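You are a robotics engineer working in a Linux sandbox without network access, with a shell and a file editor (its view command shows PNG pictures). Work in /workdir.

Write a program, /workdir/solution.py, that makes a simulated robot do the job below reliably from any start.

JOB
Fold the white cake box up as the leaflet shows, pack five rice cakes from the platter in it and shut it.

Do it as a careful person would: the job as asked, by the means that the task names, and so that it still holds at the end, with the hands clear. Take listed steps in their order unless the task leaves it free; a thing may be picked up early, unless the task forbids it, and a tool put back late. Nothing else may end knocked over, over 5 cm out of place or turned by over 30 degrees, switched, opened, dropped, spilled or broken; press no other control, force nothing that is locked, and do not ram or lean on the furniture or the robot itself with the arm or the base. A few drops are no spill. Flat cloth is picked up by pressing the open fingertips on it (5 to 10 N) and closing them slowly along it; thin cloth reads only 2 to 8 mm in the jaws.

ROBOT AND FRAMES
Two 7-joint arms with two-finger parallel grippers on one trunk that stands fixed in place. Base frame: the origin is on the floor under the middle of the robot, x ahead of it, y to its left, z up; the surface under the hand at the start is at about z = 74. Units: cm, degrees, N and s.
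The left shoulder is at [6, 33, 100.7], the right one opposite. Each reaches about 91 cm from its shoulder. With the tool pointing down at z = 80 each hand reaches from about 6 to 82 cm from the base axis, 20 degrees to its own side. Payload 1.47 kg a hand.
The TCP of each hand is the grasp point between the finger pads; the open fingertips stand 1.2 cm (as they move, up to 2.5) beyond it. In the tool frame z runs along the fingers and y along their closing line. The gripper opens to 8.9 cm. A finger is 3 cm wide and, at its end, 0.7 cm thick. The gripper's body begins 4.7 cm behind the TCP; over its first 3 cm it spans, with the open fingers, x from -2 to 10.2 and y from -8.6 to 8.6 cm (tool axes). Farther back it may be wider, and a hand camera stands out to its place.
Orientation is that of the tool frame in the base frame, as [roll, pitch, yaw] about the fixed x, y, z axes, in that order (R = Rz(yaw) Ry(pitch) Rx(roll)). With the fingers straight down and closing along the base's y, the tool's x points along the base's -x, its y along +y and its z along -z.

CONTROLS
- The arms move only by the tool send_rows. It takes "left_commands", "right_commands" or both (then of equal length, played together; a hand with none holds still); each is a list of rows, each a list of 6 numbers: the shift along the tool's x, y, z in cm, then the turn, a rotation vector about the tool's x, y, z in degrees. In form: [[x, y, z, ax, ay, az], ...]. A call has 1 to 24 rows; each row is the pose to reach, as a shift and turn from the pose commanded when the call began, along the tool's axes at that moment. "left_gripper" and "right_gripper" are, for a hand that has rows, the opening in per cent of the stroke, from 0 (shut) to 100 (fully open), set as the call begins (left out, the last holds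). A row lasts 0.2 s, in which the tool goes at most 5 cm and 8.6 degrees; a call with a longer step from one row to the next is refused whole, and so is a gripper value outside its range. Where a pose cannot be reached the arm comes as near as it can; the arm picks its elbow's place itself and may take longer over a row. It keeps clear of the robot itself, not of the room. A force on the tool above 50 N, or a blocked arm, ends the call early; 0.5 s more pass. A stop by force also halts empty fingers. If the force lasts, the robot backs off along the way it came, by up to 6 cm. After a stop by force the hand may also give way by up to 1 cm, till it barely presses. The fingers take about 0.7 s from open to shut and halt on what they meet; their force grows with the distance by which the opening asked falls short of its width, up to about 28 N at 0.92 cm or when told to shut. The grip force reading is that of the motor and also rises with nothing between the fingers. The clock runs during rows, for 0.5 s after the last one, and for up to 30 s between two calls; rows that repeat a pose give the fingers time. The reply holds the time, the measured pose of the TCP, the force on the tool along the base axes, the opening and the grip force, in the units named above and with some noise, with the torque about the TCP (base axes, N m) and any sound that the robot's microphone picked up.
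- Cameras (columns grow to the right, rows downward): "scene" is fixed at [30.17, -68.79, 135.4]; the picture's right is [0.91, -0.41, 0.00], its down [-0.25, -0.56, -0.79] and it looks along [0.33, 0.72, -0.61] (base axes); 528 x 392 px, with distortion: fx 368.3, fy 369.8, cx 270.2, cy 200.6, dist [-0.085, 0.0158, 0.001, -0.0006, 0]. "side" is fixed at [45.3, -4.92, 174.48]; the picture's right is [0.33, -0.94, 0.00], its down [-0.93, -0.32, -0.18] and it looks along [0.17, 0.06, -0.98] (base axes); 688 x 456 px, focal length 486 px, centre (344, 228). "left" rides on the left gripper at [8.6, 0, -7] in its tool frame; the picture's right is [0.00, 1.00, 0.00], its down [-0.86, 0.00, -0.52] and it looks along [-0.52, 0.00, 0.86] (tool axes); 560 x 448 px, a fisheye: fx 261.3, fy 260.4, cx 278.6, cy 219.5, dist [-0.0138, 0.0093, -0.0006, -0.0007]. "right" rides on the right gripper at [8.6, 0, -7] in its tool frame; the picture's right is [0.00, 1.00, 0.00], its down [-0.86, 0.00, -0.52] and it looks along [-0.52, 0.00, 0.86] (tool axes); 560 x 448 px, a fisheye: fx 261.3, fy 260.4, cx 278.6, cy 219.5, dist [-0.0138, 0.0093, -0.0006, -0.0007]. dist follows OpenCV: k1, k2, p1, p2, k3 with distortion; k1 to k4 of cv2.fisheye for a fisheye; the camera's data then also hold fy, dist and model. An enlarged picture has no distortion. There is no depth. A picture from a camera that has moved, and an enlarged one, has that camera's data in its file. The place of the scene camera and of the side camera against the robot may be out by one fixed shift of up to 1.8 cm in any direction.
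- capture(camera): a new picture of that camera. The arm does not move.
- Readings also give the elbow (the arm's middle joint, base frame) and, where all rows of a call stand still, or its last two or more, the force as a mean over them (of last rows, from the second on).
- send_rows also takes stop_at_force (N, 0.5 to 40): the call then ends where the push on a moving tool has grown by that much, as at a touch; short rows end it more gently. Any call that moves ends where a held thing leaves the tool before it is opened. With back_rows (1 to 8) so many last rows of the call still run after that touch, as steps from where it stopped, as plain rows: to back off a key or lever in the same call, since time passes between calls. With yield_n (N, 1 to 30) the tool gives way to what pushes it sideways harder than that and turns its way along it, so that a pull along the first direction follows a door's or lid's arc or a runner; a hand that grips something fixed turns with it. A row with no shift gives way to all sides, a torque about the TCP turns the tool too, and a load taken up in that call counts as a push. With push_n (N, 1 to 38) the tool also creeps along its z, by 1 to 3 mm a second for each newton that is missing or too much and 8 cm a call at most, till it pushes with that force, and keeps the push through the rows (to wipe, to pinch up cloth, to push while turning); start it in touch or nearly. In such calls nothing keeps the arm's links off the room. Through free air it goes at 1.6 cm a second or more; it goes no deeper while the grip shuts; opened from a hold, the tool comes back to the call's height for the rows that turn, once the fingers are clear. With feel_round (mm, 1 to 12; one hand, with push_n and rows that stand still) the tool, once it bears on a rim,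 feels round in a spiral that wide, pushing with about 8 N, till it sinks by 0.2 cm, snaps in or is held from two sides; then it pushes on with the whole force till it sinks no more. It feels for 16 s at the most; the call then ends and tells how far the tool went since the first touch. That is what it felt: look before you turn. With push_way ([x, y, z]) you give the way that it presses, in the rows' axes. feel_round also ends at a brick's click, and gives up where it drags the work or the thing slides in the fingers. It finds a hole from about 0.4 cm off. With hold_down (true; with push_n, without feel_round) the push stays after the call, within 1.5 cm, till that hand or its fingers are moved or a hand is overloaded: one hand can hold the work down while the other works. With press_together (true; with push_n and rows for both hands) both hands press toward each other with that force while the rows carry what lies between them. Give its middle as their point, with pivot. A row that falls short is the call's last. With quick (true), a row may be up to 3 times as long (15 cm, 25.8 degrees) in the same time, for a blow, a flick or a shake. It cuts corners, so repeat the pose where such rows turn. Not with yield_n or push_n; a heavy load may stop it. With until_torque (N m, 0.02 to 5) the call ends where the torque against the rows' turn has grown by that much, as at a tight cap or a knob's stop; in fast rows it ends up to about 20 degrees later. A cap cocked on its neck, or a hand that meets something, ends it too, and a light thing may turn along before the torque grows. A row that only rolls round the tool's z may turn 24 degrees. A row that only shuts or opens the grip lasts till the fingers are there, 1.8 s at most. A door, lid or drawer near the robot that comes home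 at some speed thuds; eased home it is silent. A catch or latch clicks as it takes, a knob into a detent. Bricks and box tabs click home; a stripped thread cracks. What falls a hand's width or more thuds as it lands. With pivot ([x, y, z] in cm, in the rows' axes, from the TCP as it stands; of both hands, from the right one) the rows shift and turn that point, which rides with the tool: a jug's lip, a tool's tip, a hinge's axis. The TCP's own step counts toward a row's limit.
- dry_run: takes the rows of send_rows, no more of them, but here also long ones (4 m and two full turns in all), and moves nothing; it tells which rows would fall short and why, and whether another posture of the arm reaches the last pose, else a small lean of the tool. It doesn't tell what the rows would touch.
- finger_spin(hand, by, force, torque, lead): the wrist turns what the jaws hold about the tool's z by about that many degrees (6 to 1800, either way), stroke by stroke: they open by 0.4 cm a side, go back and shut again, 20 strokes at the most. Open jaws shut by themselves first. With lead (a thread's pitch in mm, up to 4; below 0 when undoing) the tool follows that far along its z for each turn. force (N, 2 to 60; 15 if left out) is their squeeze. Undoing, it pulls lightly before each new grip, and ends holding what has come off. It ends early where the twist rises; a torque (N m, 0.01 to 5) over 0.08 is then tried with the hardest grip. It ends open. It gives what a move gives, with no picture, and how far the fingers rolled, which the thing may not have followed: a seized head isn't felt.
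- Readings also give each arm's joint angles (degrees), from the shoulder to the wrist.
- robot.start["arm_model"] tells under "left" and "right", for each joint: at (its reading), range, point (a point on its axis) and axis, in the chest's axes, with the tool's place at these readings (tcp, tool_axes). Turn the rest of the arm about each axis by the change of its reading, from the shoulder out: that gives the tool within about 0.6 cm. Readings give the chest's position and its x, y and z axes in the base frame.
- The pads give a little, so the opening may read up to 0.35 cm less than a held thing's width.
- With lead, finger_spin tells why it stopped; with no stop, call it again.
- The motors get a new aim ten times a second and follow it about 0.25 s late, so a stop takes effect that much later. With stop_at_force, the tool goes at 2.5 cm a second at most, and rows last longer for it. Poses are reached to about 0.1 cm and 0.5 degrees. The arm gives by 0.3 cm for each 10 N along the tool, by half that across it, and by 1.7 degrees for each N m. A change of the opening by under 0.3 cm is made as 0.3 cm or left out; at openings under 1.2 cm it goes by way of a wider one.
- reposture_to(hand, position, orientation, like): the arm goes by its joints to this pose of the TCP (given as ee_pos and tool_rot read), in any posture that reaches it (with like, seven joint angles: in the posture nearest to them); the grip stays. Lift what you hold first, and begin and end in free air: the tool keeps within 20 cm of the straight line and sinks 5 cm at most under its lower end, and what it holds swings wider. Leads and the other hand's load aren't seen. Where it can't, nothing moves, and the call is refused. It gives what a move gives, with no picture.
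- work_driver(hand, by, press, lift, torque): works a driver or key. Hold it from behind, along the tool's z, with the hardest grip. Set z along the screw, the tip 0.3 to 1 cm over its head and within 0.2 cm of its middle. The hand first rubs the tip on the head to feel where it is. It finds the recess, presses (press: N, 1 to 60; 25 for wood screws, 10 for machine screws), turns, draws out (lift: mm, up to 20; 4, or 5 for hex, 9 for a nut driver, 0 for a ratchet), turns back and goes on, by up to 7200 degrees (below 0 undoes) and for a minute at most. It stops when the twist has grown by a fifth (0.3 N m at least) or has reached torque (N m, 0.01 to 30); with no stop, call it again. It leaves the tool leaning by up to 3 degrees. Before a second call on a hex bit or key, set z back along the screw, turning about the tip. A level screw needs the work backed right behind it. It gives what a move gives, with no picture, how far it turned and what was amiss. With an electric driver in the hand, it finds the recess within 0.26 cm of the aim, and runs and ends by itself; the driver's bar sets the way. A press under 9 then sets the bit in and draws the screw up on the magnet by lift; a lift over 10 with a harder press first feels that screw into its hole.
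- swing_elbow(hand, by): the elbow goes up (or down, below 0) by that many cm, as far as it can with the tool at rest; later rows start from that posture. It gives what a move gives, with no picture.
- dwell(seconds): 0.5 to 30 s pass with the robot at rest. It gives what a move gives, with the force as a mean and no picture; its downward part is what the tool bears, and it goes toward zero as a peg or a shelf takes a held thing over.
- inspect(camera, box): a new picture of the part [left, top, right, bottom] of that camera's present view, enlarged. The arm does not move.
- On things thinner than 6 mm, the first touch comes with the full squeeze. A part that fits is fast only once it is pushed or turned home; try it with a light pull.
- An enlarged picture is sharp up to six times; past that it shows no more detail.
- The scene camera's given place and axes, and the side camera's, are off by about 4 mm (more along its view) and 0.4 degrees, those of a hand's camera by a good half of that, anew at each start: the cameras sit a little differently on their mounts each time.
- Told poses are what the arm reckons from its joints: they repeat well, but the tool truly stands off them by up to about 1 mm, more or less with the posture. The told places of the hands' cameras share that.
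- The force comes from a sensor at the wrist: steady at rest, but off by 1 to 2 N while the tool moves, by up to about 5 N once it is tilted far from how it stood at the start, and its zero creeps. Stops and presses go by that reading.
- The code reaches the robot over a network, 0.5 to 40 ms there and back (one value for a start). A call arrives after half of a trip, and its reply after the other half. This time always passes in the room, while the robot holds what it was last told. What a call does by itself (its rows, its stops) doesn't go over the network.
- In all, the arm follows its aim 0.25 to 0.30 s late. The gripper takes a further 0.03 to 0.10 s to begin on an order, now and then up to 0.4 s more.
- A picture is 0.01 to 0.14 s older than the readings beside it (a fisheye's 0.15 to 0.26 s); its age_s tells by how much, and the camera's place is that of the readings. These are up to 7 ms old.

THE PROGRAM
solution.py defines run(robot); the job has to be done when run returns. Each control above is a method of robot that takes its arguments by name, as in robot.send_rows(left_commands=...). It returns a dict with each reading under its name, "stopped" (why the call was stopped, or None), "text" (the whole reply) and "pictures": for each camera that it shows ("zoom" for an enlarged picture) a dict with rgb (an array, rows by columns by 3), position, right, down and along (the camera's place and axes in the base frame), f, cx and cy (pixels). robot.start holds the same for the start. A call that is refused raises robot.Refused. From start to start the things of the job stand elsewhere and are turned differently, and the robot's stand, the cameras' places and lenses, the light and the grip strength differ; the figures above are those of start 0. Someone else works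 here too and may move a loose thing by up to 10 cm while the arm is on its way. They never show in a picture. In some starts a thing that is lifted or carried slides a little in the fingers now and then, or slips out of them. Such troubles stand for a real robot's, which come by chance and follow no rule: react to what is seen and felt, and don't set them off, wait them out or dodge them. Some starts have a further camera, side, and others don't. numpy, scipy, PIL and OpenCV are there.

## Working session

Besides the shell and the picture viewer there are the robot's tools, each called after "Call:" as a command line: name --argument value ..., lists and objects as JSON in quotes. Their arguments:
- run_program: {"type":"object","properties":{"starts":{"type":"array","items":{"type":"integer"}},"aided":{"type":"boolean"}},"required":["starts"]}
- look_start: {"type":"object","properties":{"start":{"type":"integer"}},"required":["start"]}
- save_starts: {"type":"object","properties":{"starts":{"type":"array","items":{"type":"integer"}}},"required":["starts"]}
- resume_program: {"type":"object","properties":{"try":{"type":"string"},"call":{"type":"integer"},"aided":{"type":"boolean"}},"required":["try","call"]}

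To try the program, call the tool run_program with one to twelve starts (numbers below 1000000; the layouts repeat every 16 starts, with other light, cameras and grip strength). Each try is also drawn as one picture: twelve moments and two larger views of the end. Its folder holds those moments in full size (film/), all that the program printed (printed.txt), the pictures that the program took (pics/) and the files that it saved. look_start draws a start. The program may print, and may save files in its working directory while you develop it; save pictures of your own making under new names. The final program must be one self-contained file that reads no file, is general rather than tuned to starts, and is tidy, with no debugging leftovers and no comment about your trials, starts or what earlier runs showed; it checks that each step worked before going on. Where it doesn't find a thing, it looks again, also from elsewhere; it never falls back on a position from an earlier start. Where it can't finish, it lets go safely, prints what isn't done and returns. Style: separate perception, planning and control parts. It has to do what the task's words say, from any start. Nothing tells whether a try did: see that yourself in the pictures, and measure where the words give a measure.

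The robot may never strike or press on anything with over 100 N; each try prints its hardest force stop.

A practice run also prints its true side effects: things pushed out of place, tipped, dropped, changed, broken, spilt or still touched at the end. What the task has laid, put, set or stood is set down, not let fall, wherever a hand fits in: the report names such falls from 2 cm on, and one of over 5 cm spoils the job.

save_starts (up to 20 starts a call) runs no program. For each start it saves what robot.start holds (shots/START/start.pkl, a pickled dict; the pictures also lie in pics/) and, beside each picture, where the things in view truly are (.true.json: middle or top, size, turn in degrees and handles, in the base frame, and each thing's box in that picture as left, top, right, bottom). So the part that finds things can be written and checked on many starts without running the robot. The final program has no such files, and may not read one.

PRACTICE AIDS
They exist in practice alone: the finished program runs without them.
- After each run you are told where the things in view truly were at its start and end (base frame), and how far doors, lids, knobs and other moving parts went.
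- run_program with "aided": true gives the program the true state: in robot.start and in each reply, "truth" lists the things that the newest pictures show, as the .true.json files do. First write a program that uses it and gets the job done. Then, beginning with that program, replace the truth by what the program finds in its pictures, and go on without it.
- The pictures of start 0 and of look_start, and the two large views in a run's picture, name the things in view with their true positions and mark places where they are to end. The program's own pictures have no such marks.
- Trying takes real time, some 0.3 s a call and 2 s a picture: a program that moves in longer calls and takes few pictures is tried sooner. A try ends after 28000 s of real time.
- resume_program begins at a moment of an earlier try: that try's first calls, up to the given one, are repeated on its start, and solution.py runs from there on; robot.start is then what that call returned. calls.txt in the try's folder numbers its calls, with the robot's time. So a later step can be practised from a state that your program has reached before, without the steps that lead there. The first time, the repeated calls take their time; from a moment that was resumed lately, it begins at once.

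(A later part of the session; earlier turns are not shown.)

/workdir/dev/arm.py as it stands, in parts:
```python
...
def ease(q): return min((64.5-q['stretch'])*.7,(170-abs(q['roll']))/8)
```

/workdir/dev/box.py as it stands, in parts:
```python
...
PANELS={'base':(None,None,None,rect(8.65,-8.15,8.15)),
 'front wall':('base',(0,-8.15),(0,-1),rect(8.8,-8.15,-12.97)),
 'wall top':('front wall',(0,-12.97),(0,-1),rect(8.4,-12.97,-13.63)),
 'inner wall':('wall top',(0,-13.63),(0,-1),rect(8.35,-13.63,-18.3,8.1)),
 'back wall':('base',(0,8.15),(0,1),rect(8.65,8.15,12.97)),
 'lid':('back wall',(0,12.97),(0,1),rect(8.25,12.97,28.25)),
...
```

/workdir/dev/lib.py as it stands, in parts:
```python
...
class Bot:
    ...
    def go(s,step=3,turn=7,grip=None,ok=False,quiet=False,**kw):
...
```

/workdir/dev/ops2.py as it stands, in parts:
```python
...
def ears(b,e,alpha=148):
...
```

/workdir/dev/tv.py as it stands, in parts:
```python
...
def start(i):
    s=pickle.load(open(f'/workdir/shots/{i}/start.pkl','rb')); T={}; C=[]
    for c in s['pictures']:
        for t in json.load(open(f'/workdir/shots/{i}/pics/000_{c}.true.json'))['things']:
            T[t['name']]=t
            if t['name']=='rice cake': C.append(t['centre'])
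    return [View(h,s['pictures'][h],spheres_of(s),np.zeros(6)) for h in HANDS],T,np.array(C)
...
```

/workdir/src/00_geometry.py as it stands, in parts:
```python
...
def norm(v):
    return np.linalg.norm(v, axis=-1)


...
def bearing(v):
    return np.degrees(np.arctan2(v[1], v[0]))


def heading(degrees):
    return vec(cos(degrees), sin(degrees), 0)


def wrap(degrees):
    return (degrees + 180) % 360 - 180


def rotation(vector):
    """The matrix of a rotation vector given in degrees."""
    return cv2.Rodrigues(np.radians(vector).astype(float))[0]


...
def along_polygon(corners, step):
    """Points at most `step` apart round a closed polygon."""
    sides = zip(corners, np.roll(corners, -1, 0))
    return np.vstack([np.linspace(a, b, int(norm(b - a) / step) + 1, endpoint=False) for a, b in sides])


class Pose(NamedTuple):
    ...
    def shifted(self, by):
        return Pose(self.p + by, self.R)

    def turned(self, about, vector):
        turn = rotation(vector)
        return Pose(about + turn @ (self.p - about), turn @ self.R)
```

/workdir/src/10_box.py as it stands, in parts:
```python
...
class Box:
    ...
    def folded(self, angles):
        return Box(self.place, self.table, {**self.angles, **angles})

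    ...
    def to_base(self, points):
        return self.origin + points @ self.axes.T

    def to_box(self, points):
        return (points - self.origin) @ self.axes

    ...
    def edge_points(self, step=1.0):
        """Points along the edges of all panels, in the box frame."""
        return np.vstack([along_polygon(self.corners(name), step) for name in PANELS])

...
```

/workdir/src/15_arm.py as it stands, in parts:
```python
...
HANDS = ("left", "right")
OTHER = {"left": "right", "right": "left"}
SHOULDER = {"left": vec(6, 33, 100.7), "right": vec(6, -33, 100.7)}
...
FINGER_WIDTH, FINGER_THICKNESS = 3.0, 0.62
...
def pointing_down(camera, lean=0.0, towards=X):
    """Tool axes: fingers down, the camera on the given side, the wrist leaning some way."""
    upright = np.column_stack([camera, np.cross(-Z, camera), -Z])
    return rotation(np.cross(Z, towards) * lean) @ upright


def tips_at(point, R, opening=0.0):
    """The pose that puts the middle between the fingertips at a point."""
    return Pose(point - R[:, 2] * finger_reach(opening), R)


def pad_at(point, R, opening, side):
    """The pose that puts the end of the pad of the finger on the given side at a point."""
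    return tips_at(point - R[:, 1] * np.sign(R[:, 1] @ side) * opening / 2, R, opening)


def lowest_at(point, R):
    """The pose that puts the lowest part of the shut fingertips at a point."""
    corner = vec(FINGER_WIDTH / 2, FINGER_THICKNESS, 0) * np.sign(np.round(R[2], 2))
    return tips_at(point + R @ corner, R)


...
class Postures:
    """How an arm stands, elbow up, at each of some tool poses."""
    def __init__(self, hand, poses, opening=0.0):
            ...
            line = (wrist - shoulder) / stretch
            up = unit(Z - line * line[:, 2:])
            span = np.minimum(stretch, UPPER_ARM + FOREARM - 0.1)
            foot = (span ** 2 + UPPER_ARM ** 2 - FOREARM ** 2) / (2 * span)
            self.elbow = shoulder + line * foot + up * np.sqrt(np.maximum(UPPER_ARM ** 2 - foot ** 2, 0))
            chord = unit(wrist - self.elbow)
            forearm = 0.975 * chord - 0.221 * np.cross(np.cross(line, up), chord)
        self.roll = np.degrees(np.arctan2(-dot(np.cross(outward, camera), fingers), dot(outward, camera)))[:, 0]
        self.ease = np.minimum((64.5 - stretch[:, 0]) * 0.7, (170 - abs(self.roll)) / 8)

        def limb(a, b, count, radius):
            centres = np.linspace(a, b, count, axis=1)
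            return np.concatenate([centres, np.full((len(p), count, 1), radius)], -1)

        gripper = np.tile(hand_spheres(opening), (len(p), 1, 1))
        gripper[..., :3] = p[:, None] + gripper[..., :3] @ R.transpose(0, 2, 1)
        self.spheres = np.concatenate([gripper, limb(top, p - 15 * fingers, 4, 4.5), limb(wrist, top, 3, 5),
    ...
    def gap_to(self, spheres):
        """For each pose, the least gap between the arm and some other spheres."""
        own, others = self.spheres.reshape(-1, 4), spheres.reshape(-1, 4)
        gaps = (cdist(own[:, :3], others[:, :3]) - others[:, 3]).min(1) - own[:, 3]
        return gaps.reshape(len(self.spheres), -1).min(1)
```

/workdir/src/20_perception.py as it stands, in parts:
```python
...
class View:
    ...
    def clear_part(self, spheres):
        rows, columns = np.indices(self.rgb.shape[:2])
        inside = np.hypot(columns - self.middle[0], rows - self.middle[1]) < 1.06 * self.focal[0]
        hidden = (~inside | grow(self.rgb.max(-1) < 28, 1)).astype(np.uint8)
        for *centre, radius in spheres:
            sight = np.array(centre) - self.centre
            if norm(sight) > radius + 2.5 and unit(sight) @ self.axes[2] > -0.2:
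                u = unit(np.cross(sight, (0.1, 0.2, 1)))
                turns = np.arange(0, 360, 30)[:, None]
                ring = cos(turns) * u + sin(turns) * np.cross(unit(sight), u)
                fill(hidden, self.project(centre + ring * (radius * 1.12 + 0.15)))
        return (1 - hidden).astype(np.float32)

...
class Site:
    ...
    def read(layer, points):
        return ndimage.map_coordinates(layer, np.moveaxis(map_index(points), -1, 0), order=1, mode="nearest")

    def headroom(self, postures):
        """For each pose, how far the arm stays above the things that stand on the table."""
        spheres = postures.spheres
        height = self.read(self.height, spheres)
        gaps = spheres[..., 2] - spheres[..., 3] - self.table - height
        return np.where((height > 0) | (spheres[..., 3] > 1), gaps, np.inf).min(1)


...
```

View /workdir/pics/m.png

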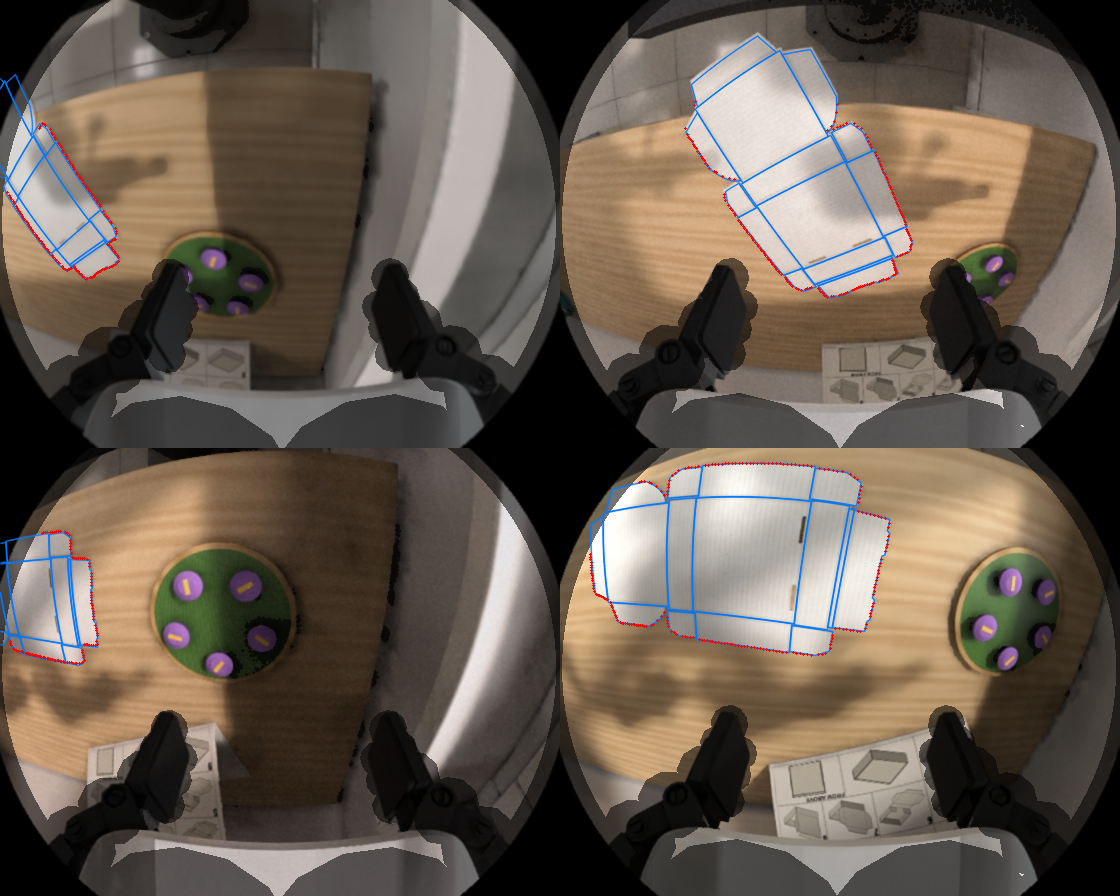

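```bash
cd /workdir/src
python3 - <<'E'
s=open('20_perception.py').read()
s=s.replace("""        hidden = (~inside""","""        inside &= rows < self.middle[1] + 0.58 * self.focal[1]
        hidden = (~inside""")
open('20_perception.py','w').write(s)
E
cat > 30_planning.py <<'E'
# ======================================================================================
# Planning
#
# First the fingers' paths for each kind of fold, in the box frame; then the choice of
# hands, places and routes.
# ======================================================================================

HOVER = 7.0               # a hand waits this far back along its fingers
FOLDING_PLACE = vec(47, -12, 180)   # where both arms reach the walls well
CLOSING_PLACE = vec(47, -3, 180)    # and where they reach the lid well
LOOKOUT = {"left": Pose(vec(44, 24, 100), pointing_down(Y)),
           "right": Pose(vec(44, -42, 100), pointing_down(-Y))}


def hover(pose, distance=HOVER):
    return pose.shifted(-distance * pose.R[:, 2])


class EdgeFold:
    """Paths of a pad that lifts a flat panel by its edge and bends it over."""

    WIDE, NARROW, TILT = 6.0, 2.5, 4.5

    def __init__(self, name, width, flip):
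        self.name, self.width = name, width
        self.hinge, self.out = PANELS[name].hinge * (1, 1, 0), PANELS[name].out
        self.camera = flip * np.cross(self.out, Z)
        self.opening = self.WIDE
        self.start = self.pad(width + 0.8, 0.8)

    def pad(self, distance, height, opening=WIDE, tilt=TILT, side=1):
        R = pointing_down(self.camera, tilt, self.out)
        return pad_at(self.hinge + self.out * distance + Z * height, R, opening, side * self.out)

    def lifting(self, overtravel, top):
        arc = [(self.width * cos(a), self.width * sin(a) + 0.1) for a in np.linspace(3, top, 14)]
        return [self.pad(d - overtravel, z) for d, z in [(self.width, 0.2), *arc]]

    def releasing(self):
        return [self.pad(self.width + 0.6, z) for z in (0.6 * self.width, 0.2)]

    def raising(self):
        path = [(0.77, 0.04), (0.71, 0.17), (0.6, 0.33), (0.46, 0.46), (0.25, 0.48), (0.1, 0.5)]
        return [self.pad(d * self.width, z * self.width) for d, z in path]

    def bending(self, angle):
        arm = self.width - 0.95
        return self.pad(arm * cos(angle) + CARD / 2 * sin(angle),
                        arm * sin(angle) + CARD / 2 * (1 - cos(angle)), self.NARROW)

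    def keys(self):
        wide = [hover(self.start), self.start, *self.lifting(1.2, 44)[::7], self.raising()[-1]]
        return [(wide, self.WIDE), ([self.bending(a) for a in (110, 150)], self.NARROW)]


class RollOver(EdgeFold):
    """Paths that stand the front wall up and roll the inner wall over the ears."""

    STRADDLE = 4.7

    def __init__(self, flip):
        super().__init__("front", WALL + WALL_TOP + INNER, flip)

    def curling(self):
        path = [(5.8, 5.8), (3.8, 6.8), (1.5, 7.3), (-1, 7.2), (-3.2, 6.2)]
        return [self.pad(d, z, tilt=min(14, 8 + 3 * k)) for k, (d, z) in enumerate(path)]

    def letting_go(self):
        return [self.pad(d, z, tilt=14) for d, z in ((-1, 7.2), (1.5, 7.4), (5, 7.6), (6.5, 9.5), (13, 9.5))]

    def straddling(self):
        path = [(6.8, 6.5), (3.8, 7), (1.5, 7.5), (-1, 7.3), (-3.2, 6.3)]
        return [self.pad(d, z, self.STRADDLE, 30, -1) for d, z in path]

    def rolling(self):
        """Poses and openings that keep one finger behind the wall and turn the inner wall down."""
        steps = []
        for angle, tilt in ((0, 30), (20, 22), (40, 12), (55, 5)):
            d = -WALL_TOP * sin(45 + angle / 2) - 3.4 * cos(angle) - CARD / 2 * sin(angle)
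            z = WALL + CARD / 2 + WALL_TOP * cos(45 + angle / 2) - 3.4 * sin(angle) + CARD / 2 * cos(angle)
            opening = (CARD / 2 - d) / cos(tilt)
            steps.append((self.pad(d, z, opening, tilt, -1), opening))
        return steps

    def pinch(self, height, opening):
        """Jaws over the double wall, with the outer finger on its outside."""
        return self.pad(CARD / 2, height, opening, 0)

    def keys(self):
        wide = [hover(self.start), self.start, *self.curling()[::2], self.letting_go()[-1]]
        return [(wide, self.WIDE), (self.straddling()[::2], self.STRADDLE), ([self.pinch(0.9, 3)], 3)]


class EarFold:
    """Paths of open jaws that sweep an ear in and press it over, against its side wall."""

    OPENING, PEAK = 4.2, 148

    def __init__(self, side, end, flip):
        self.side, self.end, self.R = side, end, pointing_down(flip * Y)
        self.opening = self.OPENING
        self.start = self.jaws(16, 12.3)
        self.pressing = 0.45 + EAR[end] * sin(self.PEAK)

    def jaws(self, across, along, opening=OPENING):
        return pad_at(vec(self.side * across, self.end * along, 2), self.R, opening, self.side * X)

    def sweeping(self):
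        return [self.jaws(10.1, 12.3), self.jaws(10.1, 8), self.jaws(8.85, 6.5), self.pressed(self.OPENING)]

    def pressed(self, opening):
        return self.jaws(8.85, 8.3 - 0.8 * EAR[self.end], opening)

    def keys(self):
        return [([hover(self.start), self.start, *self.sweeping(), hover(self.pressed(3))], self.OPENING)]


class FlapLift:
    """Paths of a hand that takes the lid by its flap and lifts it off the table."""

    def __init__(self, flip):
        self.R = pointing_down(flip * X)
        self.opening = 5.5
        self.start = tips_at(vec(0, FLAP_Y + 1, 1.6), self.R, self.opening)

    def raised(self, angle):
        grip = tips_at(vec(0, FLAP_Y, 1.6), self.R)
        return grip.turned(PANELS["flap"].hinge, X * (-10 - 0.6 * angle)).turned(PANELS["back"].hinge, X * angle)

    def keys(self):
        return [([hover(self.start), self.start], self.opening), ([self.raised(a) for a in (30, 55)], 0)]


class LidPush:
    """Paths of the hand behind the lid: one finger pushes the lid, the other backs the wall."""

    FORK, LEAN = 8.0, 50

    def __init__(self, flip):
        self.camera = flip * X
        self.opening = 0.0
        self.start = self.finger(FLAP_Y + 4, 3, self.LEAN, 0)

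    def finger(self, y, z, lean, opening):
        return pad_at(vec(0, y, z), pointing_down(self.camera, lean, Y), opening, -Y)

    def standing_up(self):
        arc = [(10, 19.5), (20, 19), (30, 19), (40, 19), (50, 19), (60, 19), (70, 18.5), (80, 17), (88, 15)]
        return [self.finger(END_Y + r * cos(a), r * sin(a), self.LEAN, 0) for a, r in arc]

    def lowering(self, slope):
        """The pose that holds the lid at that angle over the tray."""
        arm = np.interp(slope, [0, 15, 45, 60, 92], [7.7, 7.5, 7.1, 7.3, 10])
        ahead, up = arm * cos(slope) - CARD / 2 * sin(slope), arm * sin(slope) + CARD / 2 * (1 + cos(slope))
        lean = min(self.LEAN, bearing(vec(ahead + 0.2, up + 0.8)))
        return self.finger(END_Y - ahead, WALL + up, lean, self.FORK)

    def keys(self):
        return [([self.start, *self.standing_up()[::4]], 0), ([self.lowering(a) for a in (92, 45, 0)], self.FORK)]


class FlapTuck:
    """Paths of the hand before the box: it holds the tray down and tucks the flap in."""

    def __init__(self, flip):
        self.R = pointing_down(flip * X, 27, -Y)
        self.opening = 0.0
        self.start = lowest_at(vec(0, FRONT_Y, RIM_Z + 0.4), self.R)

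    def corner(self, y, z):
        """The pose that puts the fingertips' rear edge there."""
        return tips_at(vec(0, y, z) - self.R[:, 1] * np.sign(self.R[1, 1]) * FINGER_THICKNESS, self.R)

    def aside(self):
        return [self.corner(FRONT_Y + 0.3, RIM_Z + 1.7), self.corner(FRONT_Y - 6, RIM_Z + 2.5)]

    def tucking(self, slope, angle):
        """The pose that holds the flap folded by `angle` when the lid has that slope."""
        way = slope - angle
        return self.corner(END_Y - LID * cos(slope) - 2.3 * cos(way) + CARD / 2 * sin(way),
                           WALL + CARD / 2 + LID * sin(slope) + 2.3 * sin(way) + CARD / 2 * cos(way))

    def above_flap(self, slope):
        return [self.corner(FRONT_Y - 6, 13.5), self.tucking(slope, 25).shifted(Z * 2)]

    def keys(self):
        return [([hover(self.start), self.start, *self.aside(), *self.above_flap(22)], 0)]


class Pinch:
    """Jaws that take a standing wall, to slide the box by it."""

    def __init__(self, name, flip):
        out = PANELS[name].out
        wall = vec(0, FRONT_Y, 2.2) if name == "front" else vec(*PANELS[name].hinge[:2], 2.0)
        self.R = pointing_down(flip * np.cross(out, Z))
        self.opening = 4.0
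        self.start = tips_at(wall + 0.3 * out * (name != "front"), self.R, self.opening)
        self.grip = tips_at(wall, self.R)

    def keys(self):
        return [([hover(self.start), self.start], self.opening)]


class Planner:
    """Chooses hands, poses and routes that keep the arms in reach and clear."""

    def __init__(self, site):
        self.site = site

    @staticmethod
    def box_spheres(box):
        """Small spheres over those parts of the box that stand up from the table."""
        points = [vec(0, 0, -100)[None]]
        for name in PANELS:
            corners = box.corners(name)
            middle = corners.mean(0)
            for size in (1, 0.75, 0.5, 0.25) if name == "lid" else (1,):
                points.append(along_polygon(middle + size * (corners - middle), 1.2))
        points = np.vstack(points)
        points = box.to_base(points[abs(points[:, 2]) > 0.8])
        return np.column_stack([points, np.full(len(points), CARD / 2)])

    def margin(self, postures):
        """For each pose, how far it stays from the arm's limits and the things on the table."""
        return np.minimum(postures.ease, 2 * self.site.headroom(postures))

    def sweep(self, hand, task, box):
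        """The least margin of a hand over a task's key poses, and the room that it takes."""
        postures = [Postures(hand, [box.pose(pose) for pose in poses], opening) for poses, opening in task.keys()]
        margin = min(min(self.margin(each).min(), 4) - 0.002 * abs(each.roll).max() for each in postures)
        return margin, np.vstack([each.spheres for each in postures])

    def choose_hand(self, box, tasks, hands=HANDS):
        return max(itertools.product(hands, tasks), key=lambda option: self.sweep(*option, box)[0])

    def choose_pair(self, box, rear_tasks, front_tasks):
        """A hand for the lid with its task, and the other hand's task at the front wall."""
        def margin(option):
            hand, rear, front = option
            return min(self.sweep(hand, rear, box)[0], self.sweep(OTHER[hand], front, box)[0])
        return max(itertools.product(HANDS, rear_tasks, front_tasks), key=margin)

    def choose_team(self, box, tasks, spot):
        """The working hand, its task, the pose of the other hand pressing on a spot, and their margin."""
        stances = [(lean, pointing_down(heading(camera), lean, heading(towards)))
                   for lean in (0, 14, 27) for towards in range(0, 360, 45 if lean else 360)
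                   for camera in range(0, 360, 30)]
        holds = [lowest_at(vec(*spot, CARD + 0.4), R) for _, R in stances]
        awkward = 0.02 * np.array([lean for lean, _ in stances])
        walls, best = self.box_spheres(box), None
        for hand in HANDS:
            down, up = (Postures(OTHER[hand], [box.pose(hover(hold, back)) for hold in holds]) for back in (0, HOVER))
            own = np.min([self.margin(down), self.margin(up), 2 * down.gap_to(walls) + 1], 0)
            for task in tasks:
                margin, room = self.sweep(hand, task, box)
                if best and margin < best[3]:
                    continue
                score = np.minimum(np.min([own, down.gap_to(room), up.gap_to(room) + 0.5], 0), margin)
                score = score - awkward - 0.002 * abs(down.roll)
                if not best or score.max() > best[3]:
                    best = hand, task, holds[np.argmax(score)], score.max()
        return best

    def work_place(self, box, wanted):
        """The free place nearest to the wanted one, with the whole box on the table."""
        outline = box.at([0, 0, wanted[2]]).to_base(box.edge_points(2.0))
        shifts = np.array(list(itertools.product(np.arange(-6, 6.1, 0.5), np.arange(-16, 10.1, 0.5), [0])))
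        points = outline + (shifts + wanted * (1, 1, 0))[:, None]
        lack = np.maximum(3.5 - self.site.read(self.site.room, points).min(1), 0)
        lack += np.maximum(2.5 - self.site.read(self.site.support, points).min(1), 0)
        return wanted + shifts[np.argmin(norm(shifts) + 5 * lack)]

    def slide(self, box, goal, pinches):
        """A hand, its pinch and the places through which it slides the box to a goal."""
        goal = vec(*goal[:2], box.place[2] + wrap(goal[2] - box.place[2]))
        outline, travel = box.edge_points(1.5), goal - box.place
        ways = []
        for dx, dy, share in itertools.product(range(-12, 13, 4), range(-16, 17, 4), (0.1, 0.5, 0.9)):
            via = box.place + travel * (0.5, 0.5, share) + (dx, dy, 0)
            places = np.vstack([np.linspace(box.place, via, 12), np.linspace(via, goal, 12)[1:]])
            points = np.array([box.at(place).to_base(outline) for place in places])
            room = np.minimum(self.site.read(self.site.room, points), points[..., 0] - 13).min(1)
            length = norm(np.diff(places[:, :2], axis=0)).sum() + 10 * abs(share - 0.5)
            ways.append((0.05 * length + np.sum(np.maximum(2.5 - room, 0) ** 2), places))
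        best = None
        for (cost, places), hand, pinch in itertools.product(sorted(ways, key=lambda way: way[0])[:25], HANDS, pinches):
            postures = Postures(hand, [box.at(place).pose(pinch.grip) for place in places])
            margin = min(self.margin(postures).min(), self.sweep(hand, pinch, box)[0])
            cost += 5 * max(2 - margin, 0) ** 2 + 1000 * (abs(np.diff(postures.roll)).max() > 90)
            if not best or cost < best[0]:
                best = cost, hand, pinch, places
        return best[1:]

    @staticmethod
    def crossing(hand, start, goal, roll):
        """Poses between two poses that roll the wrist, now at `roll`, the way it can go."""
        def outward(p, tilt):
            return bearing(p - SHOULDER[hand] + 22 * rotation(tilt)[:, 2])

        def split(pose):
            axis = np.cross(-Z, pose.R[:, 2])
            tilt = axis / max(norm(axis), 1e-9) * np.degrees(np.arccos(np.clip(-pose.R[2, 2], -1, 1)))
            return tilt, wrap(bearing(rotation(-tilt) @ pose.R[:, 0]) - outward(pose.p, tilt))

        (tilt0, roll0), (tilt1, roll1) = split(start), split(goal)
        roll0 += 360 * round((roll - roll0) / 360)
        count = int(max(abs(roll1 - roll0) / 7, norm(goal.p - start.p) / 3, norm(tilt1 - tilt0) / 4)) + 1
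        poses = []
        for share in np.arange(1, count + 1) / count:
            p, tilt = start.p + share * (goal.p - start.p), tilt0 + share * (tilt1 - tilt0)
            camera = heading(outward(p, tilt) + roll0 + share * (roll1 - roll0))
            poses.append(Pose(p, rotation(tilt) @ pointing_down(camera)))
        return poses

    def route(self, hand, start, goal, roll, opening, other, walls):
        """The cost, the least gap and the poses of the best way up, over and down to a goal."""
        options = []
        for height in (0, 12, 16, 21, 27, 33):
            up, over = (pose.shifted(Z * max(0, self.site.table + height - pose.p[2])) for pose in (start, goal))
            poses = [start.shifted(rise) for rise in np.linspace(0, up.p - start.p, 4)[1:] if rise[2] > 0]
            poses += self.crossing(hand, up, over, roll)
            poses += [goal.shifted(rise) for rise in np.linspace(over.p - goal.p, 0, 4)[1:] if over.p[2] > goal.p[2]]
            postures = Postures(hand, poses, opening)
            gaps = np.min([postures.gap_to(other), postures.gap_to(walls), self.site.headroom(postures)], 0)
            reach = (64.5 - postures.stretch).min()
            cost = np.sum(np.maximum(2 - gaps, 0) ** 2) + 10 * max(1 - reach, 0) ** 2 + 0.03 * len(poses)
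            options.append((cost, gaps.min(), poses))
        return min(options, key=lambda option: option[0])

    def routes(self, box, poses, rolls, openings, goals):
        """Legs (hand, poses) that bring the hands to their goals, one hand at a time."""
        direct = [list(order) for order in itertools.permutations(goals.items())]
        detours = [[(hand, LOOKOUT[hand])] + order for hand in HANDS for order in direct if order[0][0] != hand]
        walls, best = self.box_spheres(box), None
        for order in direct + detours:
            now, rolled, legs, total, least = dict(poses), dict(rolls), [], 0, np.inf
            for hand, goal in order:
                other = Postures(OTHER[hand], [now[OTHER[hand]]], openings[OTHER[hand]]).spheres
                cost, gap, way = self.route(hand, now[hand], goal, rolled[hand], openings[hand], other, walls)
                now[hand], rolled[hand] = goal, 0
                legs, total, least = legs + [(hand, way)], total + cost + 1, min(least, gap)
            if not best or total < best[0]:
                best = total, least, legs
        return best[1:]

    @staticmethod
    def cake_grip(cake, R):
        return tips_at(cake + Z * (0.7 + FINGER_WIDTH / 4 * abs(R[2, 0])), R, CAKE_WIDTH)

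    @staticmethod
    def cake_room(pose, opening, others):
        """How far the fingers of a grip stay from the other cakes."""
        if not len(others):
            return np.inf
        tips = [pose.p + pose.R @ (x, y * (opening / 2 + FINGER_THICKNESS), 2) for x in (-1.5, 0, 1.5) for y in (-1, 1)]
        return cdist(np.array(tips)[:, :2], np.array(others)[:, :2]).min() - CAKE_WIDTH / 2

    def cake_place(self, box, packed):
        """A free place on the box's floor: one of the neat ones if possible."""
        spare = list(itertools.product(np.arange(-5, 5.1, 0.5), np.arange(-3.4, 4.4, 0.5)))

        def room(place):
            point = box.to_base(vec(*place, CARD))
            fingers = self.cake_room(self.cake_grip(point, box.axes @ pointing_down(X)), 5, packed)
            return min([fingers + 0.3] + [norm((point - cake)[:2]) - CAKE_WIDTH for cake in packed])

        return next((place for place in CAKE_PLACES if room(place) > 0.2), None) or max(spare, key=room)

    def cake_move(self, box, cake, others, place):
        """The hand, its axes at the cake and its axes in the box frame at the place."""
        best = None
        for hand, lean in itertools.product(HANDS, (0, 15, -15, 30, -30)):
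            grips = [pointing_down(heading(a), lean, heading(a)) for a in range(0, 360, 20)]
            poses = [self.cake_grip(cake, R) for R in grips]
            down, up = (Postures(hand, [hover(pose, back) for pose in poses], 6.5) for back in (0, HOVER))
            room = [3 * self.cake_room(pose, 6.5, others) for pose in poses]
            leaflet = self.site.headroom(down, PLATTER_HEIGHT + CAKE_HEIGHT)
            score = np.min([down.ease, up.ease, room, 2 * leaflet, 2 * down.gap_to(self.box_spheres(box))], 0)
            for flip in (1, -1):
                R = pointing_down(flip * X, lean, flip * X)
                there = Postures(hand, [box.pose(self.cake_grip(vec(*place, CARD), R))])
                total = np.minimum(np.minimum(score, there.ease[0]), 3)
                total = total - 0.05 * abs(lean) - 0.004 * abs(down.roll - there.roll[0])
                if not best or total.max() > best[0]:
                    best = total.max(), hand, grips[np.argmax(total)], R
        return best[1:]

    def carrying(self, hand, box, start, goal, roll):
        """Poses that carry a cake from its grip to its place, as low as the way allows."""
        def at_height(pose, height):
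            return pose.shifted(Z * (goal.p[2] - CARD + height - pose.p[2]))

        poses = []
        for pose in [start, *self.crossing(hand, start, goal, roll)]:
            near = np.all(abs(box.to_box(pose.p)[:2]) < vec(SIDE_X, END_Y) + 8)
            poses.append(at_height(pose, RIM_Z + 0.9 if near else PLATTER_HEIGHT + CAKE_HEIGHT + 0.9))
        return poses


E
python3 - <<'E'
s=open('15_arm.py').read()
s=s.replace("""        self.ease = np.minimum((64.5 - stretch[:, 0]) * 0.7,""","""        self.stretch = stretch[:, 0]
        self.ease = np.minimum((64.5 - self.stretch) * 0.7,""")
open('15_arm.py','w').write(s)
s=open('20_perception.py').read()
s=s.replace('''    def headroom(self, postures):
        """For each pose, how far the arm stays above the things that stand on the table."""
        spheres = postures.spheres
        height = self.read(self.height, spheres)
        gaps = spheres[..., 2] - spheres[..., 3] - self.table - height
''','''    def headroom(self, postures, ignored=0.0):
        """For each pose, how far the arm stays above the things taller than `ignored`."""
        spheres = postures.spheres
        height = self.read(self.height, spheres)
        height[height < ignored + 0.05] = 0
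        gaps = spheres[..., 2] - spheres[..., 3] - self.table - height
''')
open('20_perception.py','w').write(s)
E
cat > ../dev/t2.py <<'E'
exec(open('/workdir/dev/tv.py').read()); exec(open('/workdir/src/30_planning.py').read())
class S:
    table=74.
    def headroom(s,p,i=0): return np.full(len(p.spheres),9.)
P=Planner(S())
sides={('side',s):82 for s in(1,-1)}; ears={('ear',s,e):88 for s in(1,-1) for e in(1,-1)}; fr={'front':90,'top':82,'inner':98}
def row(pl):
    b=Box(pl,74.); o=[]
    def team(ang,tasks,spot):
        h,t,hp,m=P.choose_team(b.folded(ang),tasks,spot); o.append('%s%4.1f'%(h[0],m))
    for s in(1,-1): team({('side',-s):82},[EdgeFold(('side',s),4.8,f) for f in(1,-1)],(-s*5,0))
    for e in(-1,1):
        for s in(1,-1): team(sides,[EarFold(s,e,f) for f in(1,-1)],(0,-e*5.5))
    team({**sides,**ears},[RollOver(f) for f in(1,-1)],(0,5.5)); o.append('|')
    T={**sides,**ears,**fr}
    for s in(1,-1): team({**T,('wing',-s):92},[EdgeFold(('wing',s),3.9,f) for f in(1,-1)],(-s*4.5,22))
    team({**T,('wing',1):92,('wing',-1):92},[EdgeFold('flap',3.9,f) for f in(1,-1)],(0,16.5))
    for C in(FlapLift,LidPush):
        h,r,f=P.choose_pair(b,[C(f) for f in(1,-1)],[FlapTuck(f) for f in(1,-1)]); o.append('%s%4.1f/%3.1f'%(h[0],P.sweep(h,r,b)[0],P.sweep(OTHER[h],f,b)[0]))
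    print(pl,' '.join(o))
t=time.time()
for x in(43,47,50):
    for y in(-18,-12,-6,0,6): row((x,y,180))
for a in(165,195,210):
    for y in(-12,-3): row((47,y,a))
print(time.time()-t)
E
cd ..; python3 dev/t2.py
```

```text
(43, -18, 180) l 1.5 r 2.8 l 2.6 l 3.1 r 3.2 r 3.2 l 0.9 | r-2.5 r 0.4 r 1.6 r 4.0/4.0 r 3.9/4.0
(43, -12, 180) l 1.9 r 2.8 l 2.6 l 3.1 r 3.2 r 3.2 l 0.9 | r 0.2 r 1.0 r 1.6 r 4.0/4.0 r 3.9/4.0
(43, -6, 180) l 2.3 l 2.8 l 2.9 l 3.1 r 3.2 r 3.2 l 0.9 | l 1.5 r 2.6 r 1.6 r 4.0/4.0 r 3.9/4.0
(43, 0, 180) l 2.9 l 2.8 l 3.1 l 3.1 r 3.1 r 3.2 l 0.9 | l 1.7 r 2.6 r 1.7 r 3.9/4.0 r 3.9/4.0
(43, 6, 180) r 2.3 r 2.8 l 3.2 l 3.1 r 2.9 r 3.1 l 1.0 | l 1.9 r 2.7 r 1.7 r 3.9/3.9 r 3.9/3.9
(47, -18, 180) l 1.1 r 2.8 l 2.6 l 1.8 r 3.2 r 3.3 l 0.9 | r-3.3 r-0.1 r 0.4 r 4.0/4.0 r 3.9/4.0
(47, -12, 180) l 1.3 r 2.8 l 2.7 l 3.1 r 3.2 r 3.2 l 0.9 | r-1.0 r 1.0 r 1.6 r 4.0/4.0 r 3.9/4.0
(47, -6, 180) l 1.5 r 2.8 l 3.1 l 3.1 r 3.2 r 3.2 l 0.9 | l 0.6 r 2.6 r 1.6 r 4.0/4.0 r 3.9/4.0
(47, 0, 180) r 1.3 l 2.8 l 3.1 l 3.1 r 3.1 r 3.2 l 1.0 | l 0.9 r 2.6 r 1.7 r 3.9/4.0 r 3.9/4.0
(47, 6, 180) r 1.5 l 2.8 l 3.2 l 3.1 r 3.1 r 3.1 l 1.0 | l 1.2 r 2.6 r 1.7 r 3.9/3.9 r 3.9/3.9
(50, -18, 180) l 1.0 r 2.8 l 2.6 l 0.6 r 3.2 r 3.3 l 0.9 | r-4.2 r-1.1 r 0.2 r 4.0/4.0 r 3.9/4.0
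(50, -12, 180) l 1.3 r 2.8 l 3.1 l 2.7 r 3.2 r 3.2 l 0.9 | r-2.0 r 1.1 r 1.6 r 4.0/4.0 r 3.9/4.0
(50, -6, 180) l 1.3 r 2.8 l 3.1 l 3.1 r 3.2 r 3.2 l 0.9 | r 0.2 r 2.2 r 1.6 r 4.0/4.0 r 3.9/4.0
(50, 0, 180) r 1.3 l 2.6 l 3.1 l 3.1 r 3.2 r 3.2 l 1.0 | l 0.7 r 2.6 r 1.6 r 3.9/4.0 r 3.9/4.0
(50, 6, 180) r 1.3 l 2.8 l 3.2 l 3.1 r 3.1 r 3.2 l 1.0 | l 1.2 r 2.6 r 1.7 r 3.9/3.9 r 3.9/3.9
(47, -12, 165) l 2.9 r 2.8 l 3.1 r 2.1 r 3.2 r 3.2 l 0.9 | l 0.3 r 2.6 r 1.6 r 3.9/4.0 r 3.9/4.0
(47, -3, 165) l 2.9 r 2.8 l 3.2 l 3.1 r 2.6 r 3.2 l 1.0 | l 2.6 r 2.6 r 1.7 r 3.9/3.9 r 3.9/3.9
(47, -12, 195) r 1.3 r 2.8 l 2.6 l 2.7 r 3.2 r 3.2 l 0.9 | r-1.2 r 0.3 r 1.6 r 4.0/4.0 r 3.9/4.0
(47, -3, 195) r 2.2 l 2.9 l 2.6 l 3.1 r 3.2 r 3.2 l 0.9 | r 0.2 r 1.4 r 1.6 r 4.0/4.0 r 3.9/4.0
(47, -12, 210) r 2.0 l 2.9 l 1.9 l 2.7 r 3.3 r 3.3 l 0.9 | r-1.2 r-1.1 r 0.7 r 3.9/3.9 r-1.2/3.9
(47, -3, 210) r 2.9 l 2.9 l 2.6 l 2.7 r 3.2 r 3.2 l 0.9 | r 0.1 r 0.2 r 1.6 r 3.9/3.9 r 0.8/3.9
34.291335344314575
```

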